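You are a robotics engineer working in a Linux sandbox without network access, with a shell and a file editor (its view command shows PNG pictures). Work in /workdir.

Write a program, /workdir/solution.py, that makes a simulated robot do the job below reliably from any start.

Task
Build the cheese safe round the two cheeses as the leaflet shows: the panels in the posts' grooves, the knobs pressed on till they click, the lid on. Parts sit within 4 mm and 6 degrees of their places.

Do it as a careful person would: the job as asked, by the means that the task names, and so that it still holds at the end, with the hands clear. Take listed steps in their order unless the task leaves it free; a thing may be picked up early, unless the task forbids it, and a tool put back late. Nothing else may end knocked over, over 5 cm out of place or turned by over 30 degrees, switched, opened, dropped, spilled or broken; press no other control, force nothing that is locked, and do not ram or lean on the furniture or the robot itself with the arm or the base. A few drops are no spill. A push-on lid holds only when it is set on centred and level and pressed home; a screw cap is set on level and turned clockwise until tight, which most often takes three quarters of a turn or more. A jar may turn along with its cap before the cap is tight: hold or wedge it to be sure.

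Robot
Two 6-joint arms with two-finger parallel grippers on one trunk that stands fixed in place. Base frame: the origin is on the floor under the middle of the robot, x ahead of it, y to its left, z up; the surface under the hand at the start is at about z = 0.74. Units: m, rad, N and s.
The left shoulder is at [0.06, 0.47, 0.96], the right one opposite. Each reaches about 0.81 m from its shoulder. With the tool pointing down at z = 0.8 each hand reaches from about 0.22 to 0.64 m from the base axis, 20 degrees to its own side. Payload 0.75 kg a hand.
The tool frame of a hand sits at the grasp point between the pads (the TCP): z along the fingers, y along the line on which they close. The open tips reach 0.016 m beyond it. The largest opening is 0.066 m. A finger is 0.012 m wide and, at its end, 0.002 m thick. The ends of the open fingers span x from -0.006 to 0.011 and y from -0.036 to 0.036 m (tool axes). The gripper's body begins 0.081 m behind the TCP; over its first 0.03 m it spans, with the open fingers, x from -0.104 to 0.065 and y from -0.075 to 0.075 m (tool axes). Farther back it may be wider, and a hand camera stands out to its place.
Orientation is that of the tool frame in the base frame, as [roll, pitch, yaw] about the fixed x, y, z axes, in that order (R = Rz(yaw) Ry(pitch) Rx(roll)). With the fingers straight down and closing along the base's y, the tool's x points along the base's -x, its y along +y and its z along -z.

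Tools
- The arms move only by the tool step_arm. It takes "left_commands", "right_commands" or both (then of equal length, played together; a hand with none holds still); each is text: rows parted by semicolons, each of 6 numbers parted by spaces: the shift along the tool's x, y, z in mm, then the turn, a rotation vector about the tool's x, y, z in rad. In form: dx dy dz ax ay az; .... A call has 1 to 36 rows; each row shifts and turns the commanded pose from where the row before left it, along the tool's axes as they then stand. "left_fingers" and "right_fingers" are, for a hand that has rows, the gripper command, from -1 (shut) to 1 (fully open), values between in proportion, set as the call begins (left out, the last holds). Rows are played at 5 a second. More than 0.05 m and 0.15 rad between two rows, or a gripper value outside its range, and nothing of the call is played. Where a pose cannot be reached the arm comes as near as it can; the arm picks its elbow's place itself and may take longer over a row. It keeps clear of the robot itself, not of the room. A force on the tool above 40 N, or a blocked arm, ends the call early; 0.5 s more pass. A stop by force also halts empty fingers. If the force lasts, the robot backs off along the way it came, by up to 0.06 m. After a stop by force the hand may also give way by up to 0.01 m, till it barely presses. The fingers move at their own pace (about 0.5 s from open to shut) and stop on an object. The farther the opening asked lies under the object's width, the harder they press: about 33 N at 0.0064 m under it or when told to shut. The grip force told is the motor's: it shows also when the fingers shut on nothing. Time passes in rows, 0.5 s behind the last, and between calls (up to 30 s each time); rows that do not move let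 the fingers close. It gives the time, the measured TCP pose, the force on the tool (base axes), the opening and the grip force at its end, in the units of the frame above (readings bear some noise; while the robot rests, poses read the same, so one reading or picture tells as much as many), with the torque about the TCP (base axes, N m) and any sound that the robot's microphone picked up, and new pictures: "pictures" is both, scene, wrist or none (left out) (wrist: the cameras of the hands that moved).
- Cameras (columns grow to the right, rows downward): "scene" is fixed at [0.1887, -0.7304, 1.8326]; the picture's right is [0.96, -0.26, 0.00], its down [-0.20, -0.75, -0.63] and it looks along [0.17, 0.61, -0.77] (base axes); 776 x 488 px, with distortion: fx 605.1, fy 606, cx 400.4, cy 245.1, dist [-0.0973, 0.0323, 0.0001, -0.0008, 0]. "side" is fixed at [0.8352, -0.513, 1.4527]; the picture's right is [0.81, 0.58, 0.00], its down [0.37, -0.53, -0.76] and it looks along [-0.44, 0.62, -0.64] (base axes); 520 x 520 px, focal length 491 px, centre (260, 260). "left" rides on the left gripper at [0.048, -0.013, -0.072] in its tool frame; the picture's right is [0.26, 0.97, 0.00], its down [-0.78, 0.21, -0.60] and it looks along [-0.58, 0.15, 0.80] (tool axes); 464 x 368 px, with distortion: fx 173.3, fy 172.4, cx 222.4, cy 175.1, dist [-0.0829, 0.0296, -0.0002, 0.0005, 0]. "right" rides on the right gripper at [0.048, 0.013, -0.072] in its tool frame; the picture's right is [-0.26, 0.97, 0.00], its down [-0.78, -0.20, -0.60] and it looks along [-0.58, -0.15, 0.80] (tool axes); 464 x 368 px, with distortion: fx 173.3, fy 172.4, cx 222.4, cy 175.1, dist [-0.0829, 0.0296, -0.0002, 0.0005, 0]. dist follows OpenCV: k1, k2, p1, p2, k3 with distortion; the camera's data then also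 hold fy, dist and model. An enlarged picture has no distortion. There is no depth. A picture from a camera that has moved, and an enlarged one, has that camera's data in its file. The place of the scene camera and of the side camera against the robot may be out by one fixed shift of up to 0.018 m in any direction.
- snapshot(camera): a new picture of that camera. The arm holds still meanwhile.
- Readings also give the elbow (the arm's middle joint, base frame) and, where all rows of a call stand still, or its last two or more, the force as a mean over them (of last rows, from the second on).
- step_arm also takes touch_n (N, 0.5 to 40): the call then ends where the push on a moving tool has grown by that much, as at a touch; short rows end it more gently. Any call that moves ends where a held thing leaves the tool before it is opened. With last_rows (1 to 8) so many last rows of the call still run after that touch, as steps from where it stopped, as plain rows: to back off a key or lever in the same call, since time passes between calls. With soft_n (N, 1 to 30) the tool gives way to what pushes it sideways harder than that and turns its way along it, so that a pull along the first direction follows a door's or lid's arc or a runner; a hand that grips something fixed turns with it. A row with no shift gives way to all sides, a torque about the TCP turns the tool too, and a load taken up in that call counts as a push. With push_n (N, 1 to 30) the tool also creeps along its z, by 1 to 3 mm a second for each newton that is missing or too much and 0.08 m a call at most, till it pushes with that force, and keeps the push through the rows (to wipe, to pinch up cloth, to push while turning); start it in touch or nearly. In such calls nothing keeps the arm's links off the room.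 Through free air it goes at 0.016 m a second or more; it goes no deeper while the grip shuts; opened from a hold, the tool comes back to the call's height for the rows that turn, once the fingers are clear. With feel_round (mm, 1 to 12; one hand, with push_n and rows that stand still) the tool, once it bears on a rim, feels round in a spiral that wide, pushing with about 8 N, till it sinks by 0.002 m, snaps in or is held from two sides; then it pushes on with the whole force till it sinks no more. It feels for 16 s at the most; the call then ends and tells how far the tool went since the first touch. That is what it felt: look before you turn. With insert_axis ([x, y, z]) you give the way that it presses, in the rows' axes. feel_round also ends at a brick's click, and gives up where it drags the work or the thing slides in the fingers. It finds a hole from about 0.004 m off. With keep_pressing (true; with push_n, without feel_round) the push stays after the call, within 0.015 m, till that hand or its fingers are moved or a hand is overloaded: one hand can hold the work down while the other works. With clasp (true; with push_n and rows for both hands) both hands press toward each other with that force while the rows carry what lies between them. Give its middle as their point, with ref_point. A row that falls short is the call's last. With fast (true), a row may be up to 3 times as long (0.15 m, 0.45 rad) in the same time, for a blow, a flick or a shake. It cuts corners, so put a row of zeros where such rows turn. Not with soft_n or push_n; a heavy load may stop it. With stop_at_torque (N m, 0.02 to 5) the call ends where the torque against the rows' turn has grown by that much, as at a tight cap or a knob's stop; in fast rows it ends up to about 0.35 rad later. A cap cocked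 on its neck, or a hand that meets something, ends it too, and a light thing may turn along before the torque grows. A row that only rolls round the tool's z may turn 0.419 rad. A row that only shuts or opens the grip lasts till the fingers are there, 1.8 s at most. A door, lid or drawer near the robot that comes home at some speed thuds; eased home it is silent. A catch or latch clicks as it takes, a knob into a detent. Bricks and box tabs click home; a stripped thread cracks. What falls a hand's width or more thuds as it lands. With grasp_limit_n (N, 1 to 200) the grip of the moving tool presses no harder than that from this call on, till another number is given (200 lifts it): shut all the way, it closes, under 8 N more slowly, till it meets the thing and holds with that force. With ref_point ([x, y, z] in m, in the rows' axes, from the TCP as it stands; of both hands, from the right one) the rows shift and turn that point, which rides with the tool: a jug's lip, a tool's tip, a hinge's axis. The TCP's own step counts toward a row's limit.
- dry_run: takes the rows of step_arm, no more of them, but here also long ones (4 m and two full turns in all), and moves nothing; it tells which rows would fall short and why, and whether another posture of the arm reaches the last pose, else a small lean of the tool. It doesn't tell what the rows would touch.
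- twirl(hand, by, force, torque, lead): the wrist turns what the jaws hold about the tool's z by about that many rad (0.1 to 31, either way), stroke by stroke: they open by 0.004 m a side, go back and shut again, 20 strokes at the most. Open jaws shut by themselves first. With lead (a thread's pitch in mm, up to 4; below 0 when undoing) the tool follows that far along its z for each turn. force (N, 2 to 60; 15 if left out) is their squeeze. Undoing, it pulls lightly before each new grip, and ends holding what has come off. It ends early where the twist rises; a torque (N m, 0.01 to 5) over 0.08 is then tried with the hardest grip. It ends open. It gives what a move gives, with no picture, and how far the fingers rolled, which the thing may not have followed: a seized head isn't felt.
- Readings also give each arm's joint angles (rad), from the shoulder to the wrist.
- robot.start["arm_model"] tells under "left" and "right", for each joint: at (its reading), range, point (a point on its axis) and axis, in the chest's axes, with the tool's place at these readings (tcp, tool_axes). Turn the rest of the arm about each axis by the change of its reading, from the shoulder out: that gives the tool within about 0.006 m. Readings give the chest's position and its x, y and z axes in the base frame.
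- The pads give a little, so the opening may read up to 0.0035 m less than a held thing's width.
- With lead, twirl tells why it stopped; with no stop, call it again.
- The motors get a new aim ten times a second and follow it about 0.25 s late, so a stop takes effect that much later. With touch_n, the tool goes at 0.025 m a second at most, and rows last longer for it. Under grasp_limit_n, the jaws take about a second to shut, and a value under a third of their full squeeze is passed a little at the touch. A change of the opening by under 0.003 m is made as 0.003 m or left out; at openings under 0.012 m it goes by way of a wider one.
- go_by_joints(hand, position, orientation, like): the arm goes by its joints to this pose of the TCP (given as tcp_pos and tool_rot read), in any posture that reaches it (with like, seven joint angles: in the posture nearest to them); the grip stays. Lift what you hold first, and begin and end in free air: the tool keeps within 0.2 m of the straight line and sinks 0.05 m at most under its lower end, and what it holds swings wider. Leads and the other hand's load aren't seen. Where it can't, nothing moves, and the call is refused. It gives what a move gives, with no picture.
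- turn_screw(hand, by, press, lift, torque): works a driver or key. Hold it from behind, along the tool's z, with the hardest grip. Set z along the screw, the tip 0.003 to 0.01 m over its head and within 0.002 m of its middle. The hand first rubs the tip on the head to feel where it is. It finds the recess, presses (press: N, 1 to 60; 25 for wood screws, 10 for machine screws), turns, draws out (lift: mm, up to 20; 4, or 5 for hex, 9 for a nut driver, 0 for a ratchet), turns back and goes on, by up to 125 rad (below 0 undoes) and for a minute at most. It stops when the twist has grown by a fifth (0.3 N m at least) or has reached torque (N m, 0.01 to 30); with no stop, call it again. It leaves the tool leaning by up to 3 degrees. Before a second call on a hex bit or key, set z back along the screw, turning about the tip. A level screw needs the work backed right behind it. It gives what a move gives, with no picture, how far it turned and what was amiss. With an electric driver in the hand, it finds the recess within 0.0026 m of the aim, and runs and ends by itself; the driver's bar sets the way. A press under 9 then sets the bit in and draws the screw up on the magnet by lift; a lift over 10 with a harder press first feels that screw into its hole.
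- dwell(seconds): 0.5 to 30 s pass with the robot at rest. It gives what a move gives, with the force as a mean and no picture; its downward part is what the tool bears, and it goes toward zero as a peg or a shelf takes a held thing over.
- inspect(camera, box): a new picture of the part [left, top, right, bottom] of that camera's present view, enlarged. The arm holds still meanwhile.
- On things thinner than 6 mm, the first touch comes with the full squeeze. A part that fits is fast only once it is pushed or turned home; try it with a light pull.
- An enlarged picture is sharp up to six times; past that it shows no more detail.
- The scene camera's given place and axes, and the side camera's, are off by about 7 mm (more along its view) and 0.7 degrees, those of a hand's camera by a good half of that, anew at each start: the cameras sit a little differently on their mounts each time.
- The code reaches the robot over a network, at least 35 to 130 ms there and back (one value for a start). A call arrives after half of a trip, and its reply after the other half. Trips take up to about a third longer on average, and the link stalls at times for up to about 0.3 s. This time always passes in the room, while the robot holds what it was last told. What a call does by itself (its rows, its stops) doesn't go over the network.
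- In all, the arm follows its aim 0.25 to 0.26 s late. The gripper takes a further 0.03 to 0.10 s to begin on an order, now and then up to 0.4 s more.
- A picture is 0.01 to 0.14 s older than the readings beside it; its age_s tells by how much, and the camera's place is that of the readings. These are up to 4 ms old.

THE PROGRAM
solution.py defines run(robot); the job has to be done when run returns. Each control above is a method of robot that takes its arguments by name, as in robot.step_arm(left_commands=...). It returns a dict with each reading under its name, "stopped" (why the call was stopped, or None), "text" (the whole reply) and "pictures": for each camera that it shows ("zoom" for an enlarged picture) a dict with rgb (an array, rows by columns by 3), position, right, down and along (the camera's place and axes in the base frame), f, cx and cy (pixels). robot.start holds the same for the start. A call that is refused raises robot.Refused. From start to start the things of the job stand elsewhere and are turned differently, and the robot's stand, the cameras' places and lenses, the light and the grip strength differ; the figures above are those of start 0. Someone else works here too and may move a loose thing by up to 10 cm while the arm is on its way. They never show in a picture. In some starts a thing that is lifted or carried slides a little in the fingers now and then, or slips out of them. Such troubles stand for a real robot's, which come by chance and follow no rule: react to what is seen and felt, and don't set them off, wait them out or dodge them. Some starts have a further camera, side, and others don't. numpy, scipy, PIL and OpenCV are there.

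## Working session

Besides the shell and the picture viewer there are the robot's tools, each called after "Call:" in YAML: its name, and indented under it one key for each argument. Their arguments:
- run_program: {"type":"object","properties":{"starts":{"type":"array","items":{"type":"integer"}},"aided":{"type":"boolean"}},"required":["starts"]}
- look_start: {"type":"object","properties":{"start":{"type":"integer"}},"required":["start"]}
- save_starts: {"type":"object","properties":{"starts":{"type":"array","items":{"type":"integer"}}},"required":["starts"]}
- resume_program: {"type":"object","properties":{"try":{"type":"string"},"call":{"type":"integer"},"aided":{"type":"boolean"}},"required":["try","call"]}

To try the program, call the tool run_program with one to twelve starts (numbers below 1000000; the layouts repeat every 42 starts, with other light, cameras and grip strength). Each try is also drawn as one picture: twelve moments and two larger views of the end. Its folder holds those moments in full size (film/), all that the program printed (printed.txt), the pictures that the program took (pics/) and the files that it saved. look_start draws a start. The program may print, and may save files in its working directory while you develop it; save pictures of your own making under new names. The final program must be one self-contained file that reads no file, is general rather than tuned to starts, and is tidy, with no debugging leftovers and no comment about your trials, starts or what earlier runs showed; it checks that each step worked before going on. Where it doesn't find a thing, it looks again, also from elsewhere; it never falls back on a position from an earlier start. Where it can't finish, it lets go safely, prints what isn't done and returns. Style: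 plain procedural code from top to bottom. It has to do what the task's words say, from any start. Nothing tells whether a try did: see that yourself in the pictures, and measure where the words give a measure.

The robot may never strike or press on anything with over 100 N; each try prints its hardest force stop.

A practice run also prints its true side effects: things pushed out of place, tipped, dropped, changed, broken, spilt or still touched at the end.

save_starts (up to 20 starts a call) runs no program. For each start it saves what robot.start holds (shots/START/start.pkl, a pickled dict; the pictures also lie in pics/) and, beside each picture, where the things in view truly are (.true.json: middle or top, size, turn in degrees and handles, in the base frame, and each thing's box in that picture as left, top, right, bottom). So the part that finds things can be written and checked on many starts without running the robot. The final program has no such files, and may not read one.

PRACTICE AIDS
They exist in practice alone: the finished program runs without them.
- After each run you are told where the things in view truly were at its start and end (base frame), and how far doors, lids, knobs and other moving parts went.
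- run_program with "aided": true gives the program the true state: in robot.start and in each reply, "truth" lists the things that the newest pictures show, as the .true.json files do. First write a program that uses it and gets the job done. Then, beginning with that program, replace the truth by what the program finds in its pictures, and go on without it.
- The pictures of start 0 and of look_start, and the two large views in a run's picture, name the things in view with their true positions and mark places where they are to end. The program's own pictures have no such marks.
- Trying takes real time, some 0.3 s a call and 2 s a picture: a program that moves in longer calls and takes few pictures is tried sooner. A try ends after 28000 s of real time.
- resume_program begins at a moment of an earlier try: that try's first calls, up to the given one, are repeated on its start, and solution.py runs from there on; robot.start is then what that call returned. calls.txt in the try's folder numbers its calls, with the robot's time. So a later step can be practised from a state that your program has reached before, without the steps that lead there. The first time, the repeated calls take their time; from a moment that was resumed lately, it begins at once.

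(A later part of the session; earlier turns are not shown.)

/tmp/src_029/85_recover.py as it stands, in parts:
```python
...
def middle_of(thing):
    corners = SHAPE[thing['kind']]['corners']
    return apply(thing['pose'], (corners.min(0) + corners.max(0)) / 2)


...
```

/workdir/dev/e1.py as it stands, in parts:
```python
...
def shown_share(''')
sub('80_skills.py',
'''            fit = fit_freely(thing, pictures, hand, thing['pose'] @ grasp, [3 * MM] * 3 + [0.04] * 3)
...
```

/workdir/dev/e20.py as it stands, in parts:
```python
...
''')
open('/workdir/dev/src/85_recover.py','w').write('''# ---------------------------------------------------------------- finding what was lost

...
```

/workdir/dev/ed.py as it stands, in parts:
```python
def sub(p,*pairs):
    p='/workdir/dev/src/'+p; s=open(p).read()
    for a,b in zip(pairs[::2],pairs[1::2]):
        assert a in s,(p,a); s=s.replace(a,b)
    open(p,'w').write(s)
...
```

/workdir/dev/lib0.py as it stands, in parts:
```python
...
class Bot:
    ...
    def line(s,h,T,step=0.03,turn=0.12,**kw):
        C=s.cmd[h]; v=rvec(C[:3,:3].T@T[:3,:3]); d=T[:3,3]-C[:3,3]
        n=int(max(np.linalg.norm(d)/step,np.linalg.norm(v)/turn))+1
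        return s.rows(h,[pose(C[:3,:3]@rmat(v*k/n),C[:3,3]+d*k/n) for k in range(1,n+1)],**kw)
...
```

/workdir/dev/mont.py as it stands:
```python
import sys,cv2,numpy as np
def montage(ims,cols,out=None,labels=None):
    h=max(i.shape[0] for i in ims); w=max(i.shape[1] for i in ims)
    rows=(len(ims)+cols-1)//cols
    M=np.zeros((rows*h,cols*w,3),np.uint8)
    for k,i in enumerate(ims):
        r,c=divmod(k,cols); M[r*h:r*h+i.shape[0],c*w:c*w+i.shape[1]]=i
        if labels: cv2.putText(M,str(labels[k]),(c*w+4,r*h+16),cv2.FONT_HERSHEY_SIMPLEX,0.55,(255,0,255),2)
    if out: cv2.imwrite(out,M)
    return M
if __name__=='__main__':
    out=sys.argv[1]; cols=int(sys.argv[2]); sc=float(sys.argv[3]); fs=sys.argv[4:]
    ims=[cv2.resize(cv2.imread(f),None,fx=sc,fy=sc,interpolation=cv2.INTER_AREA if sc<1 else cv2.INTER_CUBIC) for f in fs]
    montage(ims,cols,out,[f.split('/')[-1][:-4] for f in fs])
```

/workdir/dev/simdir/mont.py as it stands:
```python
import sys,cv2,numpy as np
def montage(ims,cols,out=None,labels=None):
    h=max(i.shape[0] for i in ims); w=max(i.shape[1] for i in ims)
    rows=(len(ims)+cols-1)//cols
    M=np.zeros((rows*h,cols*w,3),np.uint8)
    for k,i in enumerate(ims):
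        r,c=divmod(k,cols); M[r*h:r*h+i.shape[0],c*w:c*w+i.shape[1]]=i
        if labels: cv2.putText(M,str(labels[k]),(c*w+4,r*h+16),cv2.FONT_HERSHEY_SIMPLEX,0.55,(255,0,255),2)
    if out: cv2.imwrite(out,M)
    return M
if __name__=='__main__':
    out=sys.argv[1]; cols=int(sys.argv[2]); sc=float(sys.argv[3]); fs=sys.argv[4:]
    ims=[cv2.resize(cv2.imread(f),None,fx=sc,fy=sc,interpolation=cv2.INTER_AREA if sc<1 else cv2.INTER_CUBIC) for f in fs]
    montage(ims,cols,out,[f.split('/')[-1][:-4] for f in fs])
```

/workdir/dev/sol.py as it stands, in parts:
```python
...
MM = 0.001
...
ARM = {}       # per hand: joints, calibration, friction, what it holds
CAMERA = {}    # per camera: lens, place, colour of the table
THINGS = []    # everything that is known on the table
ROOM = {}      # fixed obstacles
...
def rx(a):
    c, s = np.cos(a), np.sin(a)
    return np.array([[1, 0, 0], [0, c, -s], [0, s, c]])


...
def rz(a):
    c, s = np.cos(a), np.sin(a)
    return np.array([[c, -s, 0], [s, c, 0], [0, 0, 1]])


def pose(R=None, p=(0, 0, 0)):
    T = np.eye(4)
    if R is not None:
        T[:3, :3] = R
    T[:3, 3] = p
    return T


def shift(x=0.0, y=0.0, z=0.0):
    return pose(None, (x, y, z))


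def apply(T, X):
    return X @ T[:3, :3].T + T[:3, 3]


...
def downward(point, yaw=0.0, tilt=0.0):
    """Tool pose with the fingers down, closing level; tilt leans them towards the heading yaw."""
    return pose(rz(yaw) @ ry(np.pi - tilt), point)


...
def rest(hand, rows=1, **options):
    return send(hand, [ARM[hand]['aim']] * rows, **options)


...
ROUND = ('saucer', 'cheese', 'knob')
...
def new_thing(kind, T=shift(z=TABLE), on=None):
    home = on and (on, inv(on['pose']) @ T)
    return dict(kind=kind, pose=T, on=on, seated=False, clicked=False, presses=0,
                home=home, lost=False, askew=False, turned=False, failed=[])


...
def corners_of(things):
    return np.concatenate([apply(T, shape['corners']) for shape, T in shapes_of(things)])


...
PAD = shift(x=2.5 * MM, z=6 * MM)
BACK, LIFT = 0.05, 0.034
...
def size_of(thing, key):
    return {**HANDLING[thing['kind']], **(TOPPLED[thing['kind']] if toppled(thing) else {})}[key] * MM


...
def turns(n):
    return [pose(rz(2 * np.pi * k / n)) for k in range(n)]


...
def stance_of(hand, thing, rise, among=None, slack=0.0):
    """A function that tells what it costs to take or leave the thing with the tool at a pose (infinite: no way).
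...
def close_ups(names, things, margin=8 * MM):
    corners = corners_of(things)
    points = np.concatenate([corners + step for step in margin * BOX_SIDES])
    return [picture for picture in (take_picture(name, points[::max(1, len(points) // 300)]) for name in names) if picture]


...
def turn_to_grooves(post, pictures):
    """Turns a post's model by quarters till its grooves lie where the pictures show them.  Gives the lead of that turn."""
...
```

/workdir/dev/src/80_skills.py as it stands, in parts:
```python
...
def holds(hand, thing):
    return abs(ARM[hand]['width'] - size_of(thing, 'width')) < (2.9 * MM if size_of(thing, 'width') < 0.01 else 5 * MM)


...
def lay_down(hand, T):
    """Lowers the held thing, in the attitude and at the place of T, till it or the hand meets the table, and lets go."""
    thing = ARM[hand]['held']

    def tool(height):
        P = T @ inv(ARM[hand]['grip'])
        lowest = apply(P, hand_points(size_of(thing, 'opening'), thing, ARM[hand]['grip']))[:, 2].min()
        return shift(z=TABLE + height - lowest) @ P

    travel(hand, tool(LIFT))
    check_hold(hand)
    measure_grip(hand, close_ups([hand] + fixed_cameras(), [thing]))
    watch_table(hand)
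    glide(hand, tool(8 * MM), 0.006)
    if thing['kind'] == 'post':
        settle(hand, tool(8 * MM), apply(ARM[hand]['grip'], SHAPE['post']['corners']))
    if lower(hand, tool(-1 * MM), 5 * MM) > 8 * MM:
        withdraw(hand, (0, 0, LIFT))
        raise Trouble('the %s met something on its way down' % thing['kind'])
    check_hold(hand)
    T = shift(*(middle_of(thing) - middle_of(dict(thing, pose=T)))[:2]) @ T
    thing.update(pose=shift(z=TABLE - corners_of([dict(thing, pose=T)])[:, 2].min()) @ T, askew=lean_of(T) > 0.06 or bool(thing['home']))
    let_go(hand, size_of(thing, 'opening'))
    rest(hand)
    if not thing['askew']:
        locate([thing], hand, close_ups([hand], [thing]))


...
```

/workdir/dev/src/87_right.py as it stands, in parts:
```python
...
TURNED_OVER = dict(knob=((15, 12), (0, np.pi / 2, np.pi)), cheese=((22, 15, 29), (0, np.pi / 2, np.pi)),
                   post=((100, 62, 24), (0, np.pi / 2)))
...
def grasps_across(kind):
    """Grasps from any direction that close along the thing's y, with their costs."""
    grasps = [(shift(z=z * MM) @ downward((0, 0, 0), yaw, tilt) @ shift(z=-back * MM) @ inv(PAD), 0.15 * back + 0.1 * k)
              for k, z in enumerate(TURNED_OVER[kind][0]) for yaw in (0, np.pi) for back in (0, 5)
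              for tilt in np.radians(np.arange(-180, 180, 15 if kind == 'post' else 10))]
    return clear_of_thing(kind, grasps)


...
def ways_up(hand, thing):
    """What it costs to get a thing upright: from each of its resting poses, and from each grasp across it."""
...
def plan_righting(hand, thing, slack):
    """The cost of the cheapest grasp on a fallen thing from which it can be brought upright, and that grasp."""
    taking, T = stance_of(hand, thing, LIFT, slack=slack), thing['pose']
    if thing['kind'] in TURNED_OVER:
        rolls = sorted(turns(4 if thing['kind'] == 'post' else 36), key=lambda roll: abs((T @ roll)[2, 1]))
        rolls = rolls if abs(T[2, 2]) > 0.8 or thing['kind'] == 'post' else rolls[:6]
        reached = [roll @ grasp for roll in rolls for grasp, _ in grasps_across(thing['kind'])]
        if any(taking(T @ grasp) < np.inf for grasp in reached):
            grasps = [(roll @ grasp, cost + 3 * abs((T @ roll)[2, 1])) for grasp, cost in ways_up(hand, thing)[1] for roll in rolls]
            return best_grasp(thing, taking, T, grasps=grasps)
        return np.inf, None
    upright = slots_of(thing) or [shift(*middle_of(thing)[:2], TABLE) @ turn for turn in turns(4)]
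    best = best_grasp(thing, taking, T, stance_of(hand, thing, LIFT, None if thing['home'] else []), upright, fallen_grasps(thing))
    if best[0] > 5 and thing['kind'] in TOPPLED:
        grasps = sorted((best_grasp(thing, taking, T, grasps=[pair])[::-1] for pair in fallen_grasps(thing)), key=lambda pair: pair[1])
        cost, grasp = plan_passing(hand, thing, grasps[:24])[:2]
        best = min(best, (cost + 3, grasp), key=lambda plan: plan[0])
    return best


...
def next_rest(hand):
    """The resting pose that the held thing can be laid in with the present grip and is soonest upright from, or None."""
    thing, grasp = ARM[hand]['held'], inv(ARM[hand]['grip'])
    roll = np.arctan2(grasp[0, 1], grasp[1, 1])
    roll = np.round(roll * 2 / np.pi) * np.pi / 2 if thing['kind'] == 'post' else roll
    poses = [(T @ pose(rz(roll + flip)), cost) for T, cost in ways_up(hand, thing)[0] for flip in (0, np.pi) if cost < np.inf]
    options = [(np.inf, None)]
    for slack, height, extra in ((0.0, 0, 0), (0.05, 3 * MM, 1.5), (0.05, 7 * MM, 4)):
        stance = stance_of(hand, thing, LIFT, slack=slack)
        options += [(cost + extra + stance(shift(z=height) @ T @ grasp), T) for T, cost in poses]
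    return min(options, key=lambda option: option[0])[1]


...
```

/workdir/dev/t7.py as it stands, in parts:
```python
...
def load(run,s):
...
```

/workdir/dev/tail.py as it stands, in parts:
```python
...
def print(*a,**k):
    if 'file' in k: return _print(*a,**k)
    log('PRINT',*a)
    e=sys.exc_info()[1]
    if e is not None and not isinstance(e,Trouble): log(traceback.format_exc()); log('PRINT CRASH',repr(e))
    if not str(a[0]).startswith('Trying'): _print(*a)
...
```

```bash
cd /workdir && cat dev/src/65_things.py
```

```text
# ---------------------------------------------------------------- keeping track of the things
# A thing has a kind, a pose and the thing that it sits in ('on'; None on the table or in a hand).  Also noted:
# whether it is seated in the safe, has clicked there and how often it was pressed, its slot in a rack ('home'),
# whether it is lost or lies askew after a fall, whether a post's model is turned to its grooves, and the grasps that
# failed on it.

ROUND = ('saucer', 'cheese', 'knob')
LOOKOUTS = {'left': ((0.34, 0.62), (0.5, 0.5), (0.42, 0.3), (0.32, 0.12)),
            'right': ((0.34, -0.4), (0.5, -0.34), (0.42, -0.14))}


def new_thing(kind, T=shift(z=TABLE), on=None):
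    home = on and (on, inv(on['pose']) @ T)
    return dict(kind=kind, pose=T, on=on, seated=False, clicked=False, presses=0,
                home=home, lost=False, askew=False, turned=False, failed=[])


def root_thing(thing):
    return root_thing(thing['on']) if thing['on'] else thing


def holder_of(thing):
    return next((hand for hand in HANDS if ARM[hand]['held'] is thing), None)


def loaded_hand():
    return next((hand for hand in HANDS if ARM[hand]['held']), None)


def group_of(thing):
    """The thing and all that sits in it."""
    return [thing] + [t for child in THINGS if child['on'] is thing for t in group_of(child)]


def all_but(things):
    return [t for t in THINGS if not any(t is s for s in things)]


def corners_of(things):
    return np.concatenate([apply(T, shape['corners']) for shape, T in shapes_of(things)])


def move_things(things, motion):
    for thing in things:
        thing['pose'] = motion @ thing['pose']


def displacement(thing, T):
    """How far the thing's corners lie from the nearest ones of a like thing at the pose T."""
    corners = SHAPE[thing['kind']]['corners']
    return norm(apply(thing['pose'], corners)[:, None] - apply(T, corners)).min(1).max()


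def level_pose(thing):
    return pose(rz(yaw_of(thing['pose'])), thing['pose'][:3, 3] * (1, 1, 0))


def resting_pose(thing):
    """The thing's pose; if it stands on the table, without the small lean and lift that measuring gives it."""
    return thing['pose'] if thing['on'] or thing['askew'] or holder_of(thing) else level_pose(thing) @ shift(z=TABLE)


def standing_body(things, slack):
    """Things as one body that may have slid by slack on the table.  Those inside the safe's walls are left out."""
    walled = any(thing['kind'] == 'panel' for thing in things)
    turn = 1e-4 if things[0]['kind'] in ROUND and lean_of(things[0]['pose']) < 0.5 else 0.06
    return (shapes_of([thing for thing in things if not (walled and thing['kind'] in ROUND)]),
            shift(*things[0]['pose'][:3, 3]), [slack, slack, 0.7 * slack, slack, slack, turn])


def convincing(fit):
    matched = fit['match'] > 0.5 or fit['share'] > 0.72 and fit['count'] > 200
    return matched and fit['count'] >= 20 and fit['colour'] > (0.4 if fit['count'] > 600 else 0.55)


def merit_of(fit):
    return (fit['match'] + fit['share']) / 2 * fit['colour']


def plausible(fit):
    """Whether a fit is good enough to bear out a pose that is expected anyway."""
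    return convincing(fit) or fit['share'] > 0.55 and fit['colour'] > 0.6 and fit['count'] > 100


def outdoes(fit, other):
    """Whether a fit is clearly better than another."""
    better = merit_of(fit) > 1.08 * merit_of(other) and fit['share'] > other['share'] - 0.02
    return convincing(fit) and (better or not plausible(other))


def shown_share(things, view):
    """How much of the things lies in the view and is not hidden by other things or by the robot."""
    points = corners_of(things)
    points = points[::len(points) // 100 + 1]
    within = inside(view['lens'], pixels(view['lens'], apply(inv(view['pose']), points)))
    return np.mean(within & ~hidden(points, view['pose'][:3, 3], solids(shapes_of(all_but(things)) + view['robot'])))


def best_views(views, point, count):
    """The views that show the point largest, well inside the picture and not behind the robot."""
    def size(view):
        seen = apply(inv(view['pose']), point[None])
        if not inside(view['lens'], pixels(view['lens'], seen), 15)[0] or hidden(point[None], view['pose'][:3, 3], solids(view['robot']))[0]:
            return 0
        return view['lens']['f'][0] / norm(seen[0])
    return sorted(views, key=size)[-count:]


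def find_group(things, views, area, known):
    """Searches the area for things that form one body, in a place that none of the known things takes up.

    Moves them there and gives the merit of the match, or 0 if they are not found.
    """
    origin, kind = level_pose(things[0]), things[0]['kind']
    upright = lean_of(things[0]['pose']) < 0.5 or lean_of(things[0]['pose']) > 2.6
    period = 1 if kind in ROUND and upright else 90 if kind in ('frame', 'lid') else 360
    yaws = yaw_of(origin) + np.radians(np.arange(0, period, 4))
    taken, before = solids(shapes_of(known)), [t['pose'] for t in things]
    alike = [t for t in known if t['kind'] in ROUND and TINT[t['kind']] == TINT[kind]]
    places = search(cuts_of(things, origin), views, area, yaws, 8, 0.02, alike)
    best, merit, first = before, 0.0, None
    for score, place in places:
        for thing, T in zip(things, before):
            thing['pose'] = place @ inv(origin) @ T
        cores = solids(shapes_of(things))[1][:, :3]
        if score < max(0.35 if kind == 'knob' else 0.2, 0.75 * (first or 0)) or clearance(cores, taken) < 0:
            continue
        pictures = best_views(views, things[0]['pose'][:3, 3], 5)
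        if max(shown_share(things, picture) for picture in pictures) < 0.3:
            continue
        fit, = fit_bodies([standing_body(things, 4 * MM)], pictures, shapes_of(all_but(things)), (4, 2.5, 1.5, 1))
        if convincing(fit) and score * merit_of(fit) > merit:
            best, merit = [fit['motion'] @ t['pose'] for t in things], score * merit_of(fit)
            first = first or score
    for thing, T in zip(things, best):
        thing['pose'] = T
    return merit


def in_place(things, views):
    """Whether one of the views shows the things where they are noted, or none of them shows that place at all."""
    shown = False
    for view in best_views(views, things[0]['pose'][:3, 3], 3)[::-1]:
        fit, = fit_bodies([standing_body(things, 4 * MM)], [view], shapes_of(all_but(things)), (4, 2.5, 1.5, 1))
        place = things[0]['pose'][:3, 3]
        if fit['match'] > 0.62 and fit['colour'] > 0.55 and norm(apply(fit['motion'], place) - place) < 0.01:
            return True
        shown |= fit['count'] >= 16 and shown_share(things, view) > 0.55
    return not shown


def has_moved(things, views):
    """Searches for a group round its place.  Where it is found elsewhere, that is noted."""
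    before = things[0]['pose']
    find_group(things, views, around(before[:3, 3], 0.135), all_but(things))
    if displacement(things[0], before) > 0.012:
        return True
    move_things(things, before @ inv(things[0]['pose']))
    return False


def take_stock(names):
    """Looks with these cameras whether anything on the table has moved, and notes where to.  Gives what has."""
    views = [take_picture(name) for name in names]
    groups = [group_of(t) for t in THINGS if not (t['on'] or t['lost'] or holder_of(t))]
    return [group[0] for group in groups if not in_place(group, views) and has_moved(group, views)]


def look_round(jitter=0.0):
    """Whole views of the table from both hands' lookouts and from the fixed cameras."""
    views = []
    for hand in HANDS:
        park(OTHER[hand])
        for x, y in LOOKOUTS[hand]:
            target = np.array([x + 0.05 + jitter, y - jitter, TABLE])
            eye = target + unit((SHOULDER[hand] - target) * (1, 1, 0)) * (0.1 + jitter) + (0, 0, 0.4)
            travel(hand, gaze(eye, target, hand, 0.0, ahead=0.1))
            views.append(take_picture(hand))
    park('right')
    return views + [take_picture(name) for name in CAMERA if name not in HANDS]


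def survey(base, views):
    """Finds all the parts."""
    THINGS[:] = [new_thing('base', base)]
    post_rack, panel_rack = new_thing('post_rack'), new_thing('panel_rack')
    wanted = [[new_thing('frame')], [new_thing('lid')],
              [panel_rack] + [new_thing('panel', shift(y=y * MM, z=TABLE + 5 * MM), panel_rack) for _, y in PANEL_SLOTS],
              [post_rack] + [new_thing('post', shift(x=x * MM, z=TABLE + 22 * MM), post_rack) for x, _ in POST_SLOTS]]
    wanted += [[new_thing(kind)] for kind in ['saucer'] * 2 + ['cheese'] * 2 + ['knob'] * 4]
    views = views[::4]
    for jitter in (0.0, 0.05, -0.04):
        views = views + look_round(jitter)
        for things in list(wanted):
            if find_group(things, views, WHOLE_TABLE, THINGS):
                THINGS.extend(things)
                wanted = [other for other in wanted if other is not things]
        if not wanted:
            break
    else:
        raise Trouble('not found: ' + ', '.join(things[-1]['kind'] for things in wanted))
    ground = corners_of(THINGS)[:, :2]
    LINK['ground'] = ConvexHull(ground).equations
    LINK['middle'] = base[1, 3]
    near = ground[np.abs(ground[:, 1] - base[1, 3]) < 0.12, 0].max()
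    lean = pose(ry(0.3), (max(near + 0.025, 0.66), base[1, 3], TABLE))
    ROOM['leaflet'] = box_shape((0, -0.25, -0.05), (0.3, 0.4, 0.4))[0], lean
    del ROOM['unknown']
```

```bash
cd /workdir && cat dev/tail.py dev/x_a.py dev/x_f.py dev/t62.py dev/ld.py
```

```text
# ======== development tail (not part of the final program)
import pickle, time, sys, copy, os, traceback
np.set_printoptions(linewidth=200,suppress=True,precision=1)
_LOG=open('log.txt','a'); _DUMP=open('dump.pkl','ab'); _N=dict(call=0,pic=0,t0=time.time(),truth={},depth=0)
def log(*a): print('%4d %4.0f'%(_N['call'],LINK.get('reply',{}).get('t',0)),*a,file=_LOG,flush=True)
def dump(tag,**kw): pickle.dump(dict(tag=tag,call=_N['call'],**kw),_DUMP); _DUMP.flush()
def slim(p):
    if p is None: return None
    return dict(name=p['name'],id=p.get('id'),lens=p['lens'],pose=p['pose'],q=p['q'],robot=[T for s,T in p['robot']])
class Rec:
    def __init__(s,r): s._r=r; s.start=r.start; s.Refused=r.Refused
    def __getattr__(s,n):
        f=getattr(s._r,n)
        def g(**kw):
            try: r=f(**kw)
            except s.Refused as e: log('   ! refused',n,str(e)[:300]); raise
            _N['call']+=1
            if n=='step_arm':
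                for h in HANDS:
                    if h+'_commands' in kw: _N['last']=(h,r)
            if r.get('truth'): _N['truth']=r['truth']
            extra=[l for l in r['text'].split('\n') if l and not l.startswith(('t:','left_','right_','chest','left joints','right joints','stops so far'))] if n not in('snapshot','inspect') else []
            if r.get('stopped') or extra: log('   !',n,r.get('stopped'),'|',' / '.join(extra)[:400])
            return r
        return g
def wrap(name,after=None,before=None):
    f=globals()[name]
    def g(*a,**k):
        if before: before(*a,**k)
        r=f(*a,**k)
        if after: after(r,*a,**k)
        return r
    globals()[name]=g
def _pic(p,*a,**k):
    if p is None: return
    _N['pic']+=1; p['id']=_N['call']; cv2.imwrite('p%04d.png'%p['id'],p['rgb'][:,:,::-1],[cv2.IMWRITE_PNG_COMPRESSION,1]); dump('pic',pic=slim(p),truth=_N['truth'],things=copy.deepcopy(THINGS),width={h:ARM[h]['width'] for h in HANDS})
wrap('take_picture',_pic)
_KIND={id(v):k for k,v in SHAPE.items()}
def _fit(R,bodies,pictures,others,widths,gauge=None):
    for (items,frame,spread),r in zip(bodies,R):
        dump('fit',items=[(_KIND[id(s)],T) for s,T in items],pics=[slim(p) for p in pictures],frame=frame,spread=spread,others=[(_KIND[id(s)],T) for s,T in others],widths=widths,gauge=gauge,res=r)
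        if _N.get('verbose'): log('      fit',_KIND[id(items[0][0])],len(items),[p['id'] for p in pictures],'m%.2f s%.2f c%.2f n%d'%(r['match'],r['share'],r['colour'],r['count']),untwist(inv(frame)@r['motion']@frame)*1000)
wrap('fit_bodies',_fit)
def state(): return copy.deepcopy(dict(ARM=ARM,CAMERA=CAMERA,THINGS=THINGS,ROOM=ROOM,LINK={k:v for k,v in LINK.items() if k not in('robot','reply')}))
def checkpoint(tag=''): pickle.dump(state(),open('ck%d.pkl'%_N['call'],'wb')); log('=====',tag,'cpu %.0f wall %.0f'%(time.process_time(),time.time()-_N['t0']))
def resume(robot,folder,call):
    st=pickle.load(open('/workdir/runs/%s/ck%d.pkl'%(folder,call),'rb')); _N['call']=call
    for k in('ARM','CAMERA','ROOM','LINK'): globals()[k].update(st[k])
    THINGS[:]=st['THINGS']; [t.setdefault('presses',0) for t in THINGS]; LINK['robot']=Rec(robot); LINK['reply']=robot.start
def _err(h,T): return untwist(inv(T)@tool_at(h))*1000
def _gr(g): return 'tilt %.0f'%np.degrees(np.arccos(-g[2,2]))
wrap('solve_calibration',lambda r,h,s,*a:log('cal',h,len(s),'misfit %.1f'%r[1]) if len(s)>10 else 0)
wrap('base_sighting',lambda r,n,*a:r is None and log('no sight',n))
wrap('find_group',lambda r,things,*a:log('   find',things[0]['kind'],'%.2f'%r,things[0]['pose'][:3,3]*1000,'%.1f'%np.degrees(yaw_of(things[0]['pose']))))
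wrap('settle',lambda r,h,T,*a,**k:log('    settle',_err(h,T)))
wrap('lower',lambda r,h,T,*a,**k:log('    lower %.1f'%(r*1000),_err(h,T),'F',np.array(LINK['reply'][h+'_contact_force'])))
wrap('approach',None,lambda h,t,g:log('  approach',h,t['kind'],t['pose'][:3,3]*1000,_gr(g)))
wrap('close_on',lambda r,h,t:log('  closed %.1f'%(ARM[h]['width']*1000),LINK['reply'][h+'_gripper_force']))
wrap('measure_grip',lambda r,h,p:log('    grip moved %.1f w %.1f'%(r*1000,ARM[h]['width']*1000)))
wrap('set_into',None,lambda h,*s:(log('  set_into',h),checkpoint('set')))
wrap('set_down',None,lambda h,T:log('  set_down',h,T[:3,3]*1000))
wrap('check_seat',lambda r,h,t,s:log('  seated',t['kind'],untwist(inv(THINGS[0]['pose']@s)@t['pose'])*1000))
wrap('turn_to_grooves',lambda r,p,*a:log('  grooves %.1f'%r,'%.0f'%np.degrees(yaw_of(p['pose'])),p['pose'][:2,3]*1000))
wrap('slide',lambda r,h,t,g,s:log('  slid',untwist(inv(s)@root_thing(t)['pose'])*1000))
def _sent(r,h,aims,*a,**k):
    rp=LINK['reply']; dump('step',hand=h,q=ARM[h]['q'],aim=ARM[h]['aim'],F=rp[h+'_contact_force'],M=rp[h+'_wrist_torque'],w=ARM[h]['width'],t=rp['t'])
    if _N.get('press'): log('      step',tool_at(h)[:3,3]*1000,'F',np.array(rp[h+'_contact_force']),'w %.1f'%(ARM[h]['width']*1000))
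wrap('send',_sent)
wrap('press_home',lambda r,h,*a:(_N.update(press=0),log('  pressed',LINK['heard'])),lambda *a:_N.update(press=1))
wrap('take_stock',lambda r,*a:r and log('  STOCK moved',[(t['kind'],t['pose'][:3,3]*1000) for t in r]))
wrap('recover',None,lambda *a:checkpoint('recover'))
wrap('find_again',lambda r,t:log('  FOUND',t['kind'],middle_of(t)*1000,'lean %.0f'%np.degrees(lean_of(t['pose'])),'askew',t['askew'],'on',t['on'] and t['on']['kind'],'TRUE',_true(t)),lambda t:log('  find_again',t['kind']))
def _true(t):
    c=[e for e in _N['truth'] or [] if ('small hard' if t['kind']=='cheese' else t['kind']) in e['name']]
    if not c: return None
    e=min(c,key=lambda e:norm(e['centre']-middle_of(t))); return (np.array(e['centre'])*1000).tolist(),e.get('tilt')
wrap('make_out',lambda r,t,p:log('  make_out',r,p*1000,_true(t)),lambda t,p:dump('make_out',state=state(),index=[k for k,x in enumerate(THINGS) if x is t][0],point=p))
def test_drops(wanted):
    rnd=np.random.default_rng(int(os.getcwd().split('start')[-1])+int(os.getcwd().split('/')[-1][:3])*1000); plain=follow
    def dropping(hand,path,learn=True,**o):
        t=ARM[hand]['held']
        if t and sys._getframe(1).f_code.co_name=='travel' and wanted.get(t['kind'],0)>0 and not t.get('tested') and len(path)>6:
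            wanted[t['kind']]-=1; t['tested']=True; k=int(rnd.integers(3,min(13,len(path)-1))) if rnd.random()<0.8 else len(path)-2; w=ARM[hand]['width']
            plain(hand,path[:k],False); log('  TESTDROP',t['kind'],t['pose'][:3,3]*1000)
            plain(hand,path[k:k+2],False,fingers=size_of(t,'opening')); rest(hand,2); rest(hand,3,fingers=0.0); ARM[hand]['stopped']='test drop'
            return False
        return plain(hand,path,learn,**o)
    globals()['follow']=dropping
wrap('put_away',None,lambda h:log('  put_away',h))
_print=print
def print(*a,**k):
    if 'file' in k: return _print(*a,**k)
    log('PRINT',*a)
    e=sys.exc_info()[1]
    if e is not None and not isinstance(e,Trouble): log(traceback.format_exc()); log('PRINT CRASH',repr(e))
    if not str(a[0]).startswith('Trying'): _print(*a)
wrap('hand_over',None,lambda h,t,g,m:log('  hand_over',m[:3,3]*1000,_gr(g)))
wrap('fetch',None,lambda k:checkpoint(k))
def guarded(f):
    def run(robot):
        try: f(robot)
        except Exception as e: log(traceback.format_exc()); print('EXC',repr(e)[:200])
        checkpoint('end')
    return run
RES=None
_run=run
def run(robot):
    if RES:
        globals().update(set_up=lambda r:resume(robot,*RES),get_ready=lambda:0)
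    _N['verbose']=True
    _run(Rec(robot)); checkpoint('end')
RES=None
_run=run
def run(robot):
    if RES:
        globals().update(set_up=lambda r:resume(robot,*RES),get_ready=lambda:0)
    _N['verbose']=True
    n=int(os.getcwd().split('start')[-1])//42
    test_drops([dict(post=3),dict(panel=2),dict(frame=1,knob=3,lid=1)][n%3])
    _run(Rec(robot)); checkpoint('end')
from ld import *
# offline righting plan: RUN[:call] ...
def tl(T): return 'tool %.0f'%np.degrees(np.arccos(-T[2,2]))
def pick(h,t,g):
    T=t['pose']@g; ARM[h].update(q=joints_for(h,T,0.1),width=size_of(t,'width')); print('  pick',h,tl(T),'rel',tl(g),ARM[h]['q']); take_hold(h,t); ARM[h]['grip']=inv(g)
def lay_down(h,T):
    t=ARM[h]['held']; print('  lay',T[:3,3]*1000,'lean %.0f'%np.degrees(lean_of(T)),tl(T@inv(ARM[h]['grip'])),joints_for(h,T@inv(ARM[h]['grip']),.1))
    if t['kind']=='knob' and 1<lean_of(T)<2: T=shift(z=-1.5*MM)@pose(Rotation.from_rotvec(0.18*np.cross(T[:3,2],(0,0,1))).as_matrix()@T[:3,:3],T[:3,3])
    t.update(pose=T,askew=lean_of(T)>.06 or bool(t['home'])); ARM[h].update(held=None)
def set_into(h,holder,seats,*a):
    t=ARM[h]['held']; c,T=best_goal(h,seats,LIFT); print('  into rack %.1f'%c,tl(T@inv(ARM[h]['grip']))); t.update(pose=T,on=holder); ARM[h].update(held=None)
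def hand_over(h,t,g,m):
    o=OTHER[h]; print('  handover',m[:3,3]*1000,tl(m@inv(ARM[h]['grip'])),tl(m@g),joints_for(h,m@inv(ARM[h]['grip'])),joints_for(o,m@g)); ARM[h].update(held=None); ARM[o].update(held=t,grip=inv(g),width=.005); t['pose']=m
for f in (pick,lay_down,set_into,hand_over): setattr(sol,f.__name__,f)
sol.take_stock=lambda *a:[]
def trial(t):
    t0=time.time()
    try: sol.recover(t['kind'],True); print('  OK %.0fs'%(time.time()-t0)); return True
    except Trouble as e: print('  FAIL',e,'%.0fs'%(time.time()-t0))
if __name__=='__main__':
  for a in sys.argv[1:]:
    ck(*[f(x) for f,x in zip((str,int),a.split(':'))]); [t.setdefault('turned',False) for t in THINGS]
    t=[t for t in THINGS if t['askew']][0]; print(a,t['kind'],middle_of(t)*1000,'lean %.0f'%np.degrees(lean_of(t['pose'])),flush=True); trial(t)
import sys,pickle,glob,copy,cv2,numpy as np,time
sys.path.insert(0,'/workdir/dev')
import sol
from sol import *
from mont import montage
np.set_printoptions(linewidth=200,suppress=True,precision=2)
def rundir(n): return sorted(glob.glob('/workdir/runs/%s'%n if '_start' in n else '/workdir/runs/*_start%s'%n))[-1]
def load(n):
    d=rundir(n); f=open(d+'/dump.pkl','rb'); out=[]
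    while True:
        try: e=pickle.load(f); e['dir']=d; out.append(e)
        except (EOFError,pickle.UnpicklingError): return out
def restore(st):
    st=copy.deepcopy(st)
    for k in ('ARM','CAMERA','ROOM'): getattr(sol,k).clear(); getattr(sol,k).update(st[k])
    sol.THINGS[:]=st['THINGS']
def full(p,d):
    p=dict(p); p['rgb']=cv2.imread('%s/p%04d.png'%(d,p['id']))[:,:,::-1].copy(); p['blurred']={}
    p['robot']=list(zip([FINGER,FINGER,PALM,FOREARM,UPPER_ARM]*2,p['robot'])); return p
def overlay(p,items,others=(),sc=1,im=None,col=(255,255,0)):
    im=cv2.resize(p['rgb'][:,:,::-1],None,fx=sc,fy=sc,interpolation=cv2.INTER_CUBIC).copy() if im is None else im
    if items:
        X,uv,n,t=edge_samples(list(items),p,list(others),3000)
        for u in (uv+.5)*sc-.5: cv2.circle(im,(int(round(u[0]*16)),int(round(u[1]*16))),9,col,-1,cv2.LINE_AA,4)
    return im
def wire(p,shape,T,im,sc=1,col=(0,255,255)):
    for u in (pixels(p['lens'],apply(inv(p['pose'])@T,shape['points']))+.5)*sc-.5:
        if abs(u).max()<5000: cv2.circle(im,(int(round(u[0]*16)),int(round(u[1]*16))),9,col,-1,cv2.LINE_AA,4)
def ck(run,call=None):
    fs=sorted(glob.glob(rundir(run)+'/ck*.pkl'),key=lambda f:int(f.split('ck')[-1][:-4])); st=pickle.load(open(rundir(run)+'/ck%d.pkl'%call if call else fs[-1],'rb')); restore(st); LINK.update(st['LINK']); return st
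```

```bash
cd /workdir && python - <<'E'
import json,glob
import numpy as np
f=sorted(glob.glob('shots/0/pics/*scene.true.json'))
print(f)
d=json.load(open(f[0]))
d=d if isinstance(d,list) else d.get('things',d)
for e in d: print(e)
E
```

```text
['shots/0/pics/000_scene.true.json']
{'name': 'cheese safe base', 'centre': [0.492, 0.131, 0.754], 'size': [0.2, 0.2, 0.028], 'yaw': -85.0, 'tilt': 0, 'foot_top_z': [0.74, 0.768], 'box': [376, 179, 478, 270]}
{'name': 'grooved corner post', 'centre': [0.38, 0.468, 0.823], 'size': [0.026, 0.026, 0.156], 'yaw': -93.0, 'tilt': 0, 'foot_top_z': [0.745, 0.901], 'box': [334, 91, 347, 138]}
{'name': 'grooved corner post', 'centre': [0.378, 0.413, 0.823], 'size': [0.026, 0.026, 0.156], 'yaw': 177.0, 'tilt': 0, 'foot_top_z': [0.745, 0.901], 'box': [337, 105, 350, 140]}
{'name': 'grooved corner post', 'centre': [0.375, 0.357, 0.823], 'size': [0.026, 0.026, 0.156], 'yaw': 177.0, 'tilt': 0, 'foot_top_z': [0.745, 0.901], 'box': [341, 119, 351, 138]}
{'name': 'grooved corner post', 'centre': [0.373, 0.301, 0.823], 'size': [0.026, 0.026, 0.156], 'yaw': -3.0, 'tilt': 0, 'foot_top_z': [0.745, 0.901]}
{'name': 'gauze panel', 'centre': [0.32, -0.134, 0.802], 'size': [0.157, 0.006, 0.115], 'yaw': -80.0, 'tilt': 0, 'foot_top_z': [0.745, 0.86], 'box': [357, 276, 393, 366]}
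{'name': 'gauze panel', 'centre': [0.362, -0.127, 0.802], 'size': [0.157, 0.006, 0.115], 'yaw': -80.0, 'tilt': 0, 'foot_top_z': [0.745, 0.86], 'box': [376, 269, 413, 357]}
{'name': 'gauze panel', 'centre': [0.403, -0.12, 0.802], 'size': [0.157, 0.006, 0.115], 'yaw': -80.0, 'tilt': 0, 'foot_top_z': [0.745, 0.86], 'box': [395, 262, 434, 349]}
{'name': 'gauze panel', 'centre': [0.444, -0.113, 0.802], 'size': [0.157, 0.006, 0.115], 'yaw': -80.0, 'tilt': 0, 'foot_top_z': [0.745, 0.86], 'box': [413, 255, 454, 342]}
{'name': 'small clay saucer', 'centre': [0.419, 0.563, 0.75], 'size': [0.072, 0.07, 0.021], 'yaw': -66.0, 'tilt': 0, 'foot_top_z': [0.74, 0.761], 'box': [346, 102, 362, 123]}
{'name': 'small hard cheese', 'centre': [0.398, -0.279, 0.762], 'size': [0.049, 0.049, 0.044], 'yaw': -89.0, 'tilt': 0, 'foot_top_z': [0.74, 0.784], 'box': [420, 372, 447, 403]}
{'name': 'small clay saucer', 'centre': [0.544, 0.625, 0.75], 'size': [0.072, 0.07, 0.021], 'yaw': -128.0, 'tilt': 0, 'foot_top_z': [0.74, 0.761], 'box': [376, 85, 398, 101]}
{'name': 'small hard cheese', 'centre': [0.533, -0.235, 0.762], 'size': [0.049, 0.049, 0.044], 'yaw': 165.0, 'tilt': 0, 'foot_top_z': [0.74, 0.784], 'box': [479, 337, 506, 367]}
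{'name': 'top frame', 'centre': [0.546, 0.386, 0.746], 'size': [0.2, 0.2, 0.012], 'yaw': 82.0, 'tilt': 0, 'foot_top_z': [0.74, 0.752], 'box': [379, 119, 457, 179]}
{'name': 'green safe lid', 'centre': [0.595, -0.102, 0.758], 'size': [0.147, 0.147, 0.037], 'yaw': -89.0, 'tilt': 0, 'foot_top_z': [0.74, 0.777], 'box': [453, 260, 542, 331]}
{'name': 'red corner knob', 'centre': [0.302, 0.061, 0.751], 'size': [0.022, 0.022, 0.022], 'yaw': -39.0, 'tilt': 0, 'foot_top_z': [0.74, 0.762], 'box': [341, 257, 351, 269]}
```

View /workdir/start0/pics/000_scene.png

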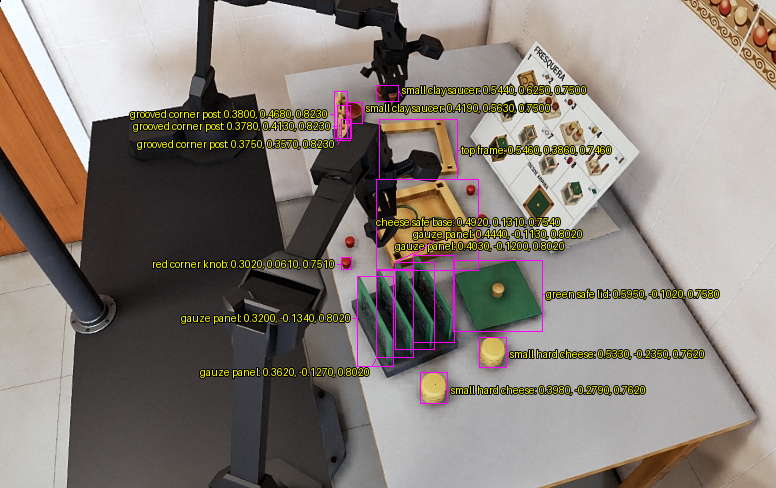

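```bash
cd /workdir && cat > dev/t63.py <<'E'
import json,glob,cv2,numpy as np,sys
sys.path.insert(0,'dev')
from mont import montage
def cam(s):
    c=json.load(open('shots/%d/pics/000_scene.json'%s)); R=np.array([c['right'],c['down'],c['along']]); K=np.array([[c['f'],0,c['cx']],[0,c.get('fy',c['f']),c['cy']],[0,0,1]]); return R,np.array(c['position']),K,np.array(c.get('dist',[0]*5),float)
ims=[]
for s in (0,3,7,12,18,25,31,38):
    R,p,K,D=cam(s); im=cv2.imread('shots/%d/pics/000_scene.png'%s)
    d=json.load(open('shots/%d/pics/000_scene.true.json'%s)); d=d if isinstance(d,list) else d['things']; b=[e for e in d if 'base' in e['name']][0]['centre']
    xs=np.arange(0.55,0.95,0.001); ys=np.arange(b[1]+0.45,b[1]-0.35,-0.001)
    P=np.array([[x,y,0.742] for y in ys for x in xs])
    uv=cv2.projectPoints((P-p)@R.T,np.zeros(3),np.zeros(3),K,D)[0].reshape(len(ys),len(xs),2).astype(np.float32)
    o=cv2.remap(im,uv[...,0],uv[...,1],cv2.INTER_LINEAR)
    for x in (0.66,0.7,0.75,0.8): cv2.line(o,(int((x-.55)*1000),0),(int((x-.55)*1000),800),(255,0,0),1)
    for y in (0.4,0.2,0,-0.25): cv2.line(o,(0,int((0.45-y)*1000)),(400,int((0.45-y)*1000)),(255,0,0),1)
    cv2.putText(o,'%d b=%.3f'%(s,b[0]),(5,25),0,0.8,(0,0,255),2); ims.append(o[:790,:390])
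cv2.imwrite('dev/m1.png',cv2.resize(np.vstack([np.hstack(ims[:4]),np.hstack(ims[4:])]),None,fx=.6,fy=.6,interpolation=cv2.INTER_AREA))
E
python dev/t63.py && echo ok
```

```text
ok
```

View /workdir/dev/m1.png

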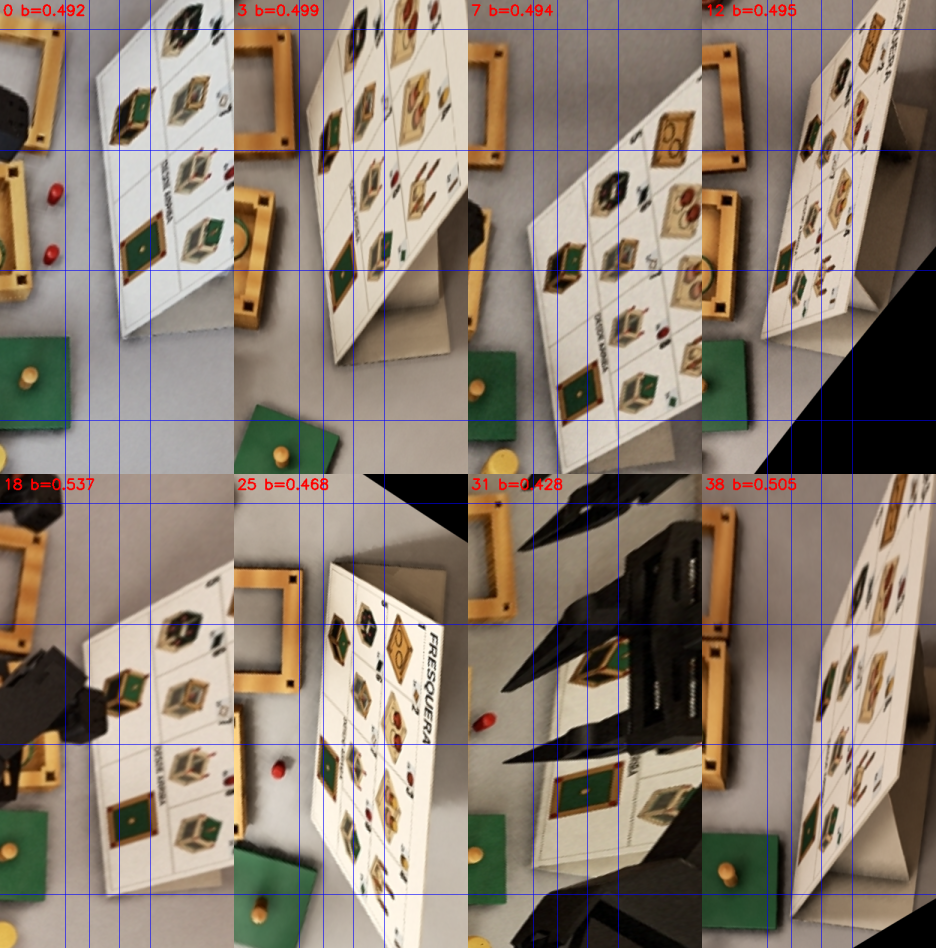

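```bash
cd /workdir/dev && cat ed.py && python - <<'E'
from ed import *
sub('87_right.py','''    """Grasps from any direction that close along the thing's y, with their costs."""
    grasps = [(shift(z=z * MM) @ downward((0, 0, 0), yaw, tilt) @ shift(z=-back * MM) @ inv(PAD), 0.15 * back + 0.1 * k)
              for k, z in enumerate(TURNED_OVER[kind][0]) for yaw in (0, np.pi) for back in (0, 5)
''','''    """Grasps from any direction, with their costs.  They close along the thing's y or, if it is round, from end to end."""
    spots = [(shift(z=z * MM), 0.1 * k) for k, z in enumerate(TURNED_OVER[kind][0])]
    spots += [(pose(rx(np.pi / 2), middle_of(new_thing(kind, np.eye(4)))), 1.0)] * (kind in ROUND)
    grasps = [(spot @ downward((0, 0, 0), yaw, tilt) @ shift(z=-back * MM) @ inv(PAD), 0.15 * back + cost)
              for spot, cost in spots for yaw in (0, np.pi) for back in (0, 5)
''','''else rolls[:6]''','''else rolls[:14]''',
'''    poses = [(T @ pose(rz(roll + flip)), cost) for T, cost in ways_up(hand, thing)[0] for flip in (0, np.pi) if cost < np.inf]
    options = [(np.inf, None)]
    for slack, height, extra in ((0.0, 0, 0), (0.05, 3 * MM, 1.5), (0.05, 7 * MM, 4)):
        stance = stance_of(hand, thing, LIFT, slack=slack)
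        options += [(cost + extra + stance(shift(z=height) @ T @ grasp), T) for T, cost in poses]
    return min(options, key=lambda option: option[0])[1]
''','''    rests, best = sorted(ways_up(hand, thing)[0], key=lambda rest: rest[1]), (np.inf, None)
    for slack, height, extra in ((0.0, 0, 0), (0.05, 3 * MM, 1.5), (0.05, 7 * MM, 4)):
        stance = stance_of(hand, thing, LIFT, slack=slack)
        for (T, cost), turn in itertools.product(rests, turns(2 if abs(grasp[2, 1]) < 0.7 else 24)):
            if cost + extra < best[0]:
                T = T @ pose(rz(roll)) @ turn
                best = min(best, (cost + extra + stance(shift(z=height) @ T @ grasp), T), key=lambda option: option[0])
    return best[1]
''')
sub('80_skills.py','''    return abs(ARM[hand]['width'] - size_of(thing, 'width')) < (2.9 * MM if size_of(thing, 'width') < 0.01 else 5 * MM)
''','''    width = size_of(thing, 'width')
    return abs(ARM[hand]['width'] - width) < np.interp(width / MM, (6, 18, 30, 47), (2.9, 5, 5, 8)) * MM
''')
sub('85_recover.py','''    if thing['kind'] == 'post':
        turn_to_grooves(thing, close_ups(list(CAMERA), [thing]))
''','''    shape, T = ROOM['leaflet']
    ROOM['leaflet'] = shape, T @ shift(x=thing['askew'] * np.clip(apply(inv(T), corners_of([thing]))[:, 0].max() + 5 * MM, 0, 0.08))
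    if thing['kind'] == 'post':
        turn_to_grooves(thing, close_ups(list(CAMERA), [thing]))
''')
E
sed -i "s/\[t.setdefault('presses',0) for t in THINGS\]/[(t.setdefault('presses',0),t.setdefault('turned',False)) for t in THINGS]/" tail.py
python - <<'E'
s=open('/workdir/dev/t62.py').read()
s=s.replace("t=[t for t in THINGS if t['askew']][0];","t=[t for t in THINGS if t['askew']][0]; sh,T=ROOM['leaflet']; ROOM['leaflet']=sh,T@shift(x=np.clip(apply(inv(T), corners_of([t]))[:, 0].max() + 5 * MM, 0, 0.08));")
open('/workdir/dev/t62.py','w').write(s)
E
cd /workdir && python dev/build.py x_a.py && cd dev && timeout 550 python t62.py 029_start206 028_start101
```

```text
def sub(p,*pairs):
    p='/workdir/dev/src/'+p; s=open(p).read()
    for a,b in zip(pairs[::2],pairs[1::2]):
        assert a in s,(p,a); s=s.replace(a,b)
    open(p,'w').write(s)
def cut(p,a,b,new):
    p='/workdir/dev/src/'+p; s=open(p).read(); i=s.index(a); j=s.index(b,i) if b else len(s); open(p,'w').write(s[:i]+new+s[j:])
2858 lines
imports ok
029_start206 cheese [672.02 172.7  764.78] lean 90
  pick left tool 30 rel tool 90 [ 0.47  1.11  0.78 -0.04  0.72  0.14]
  lay [465.04  50.   764.3 ] lean 90 tool 18 [ 0.75  0.85  1.25  0.37  0.83 -1.02]
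  pick left tool 50 rel tool 40 [ 1.08  0.86  1.48 -1.22  0.78  2.01]
  lay [485. 560. 740.] lean 0 tool 40 [-0.49  0.82  1.49  0.68  1.25  0.74]
  OK 117s
028_start101 knob [408.33  36.41 750.69] lean 80
  pick left tool 31 rel tool 90 [ 0.7   0.92  1.22  0.69  1.01 -1.4 ]
  OK 14s
```

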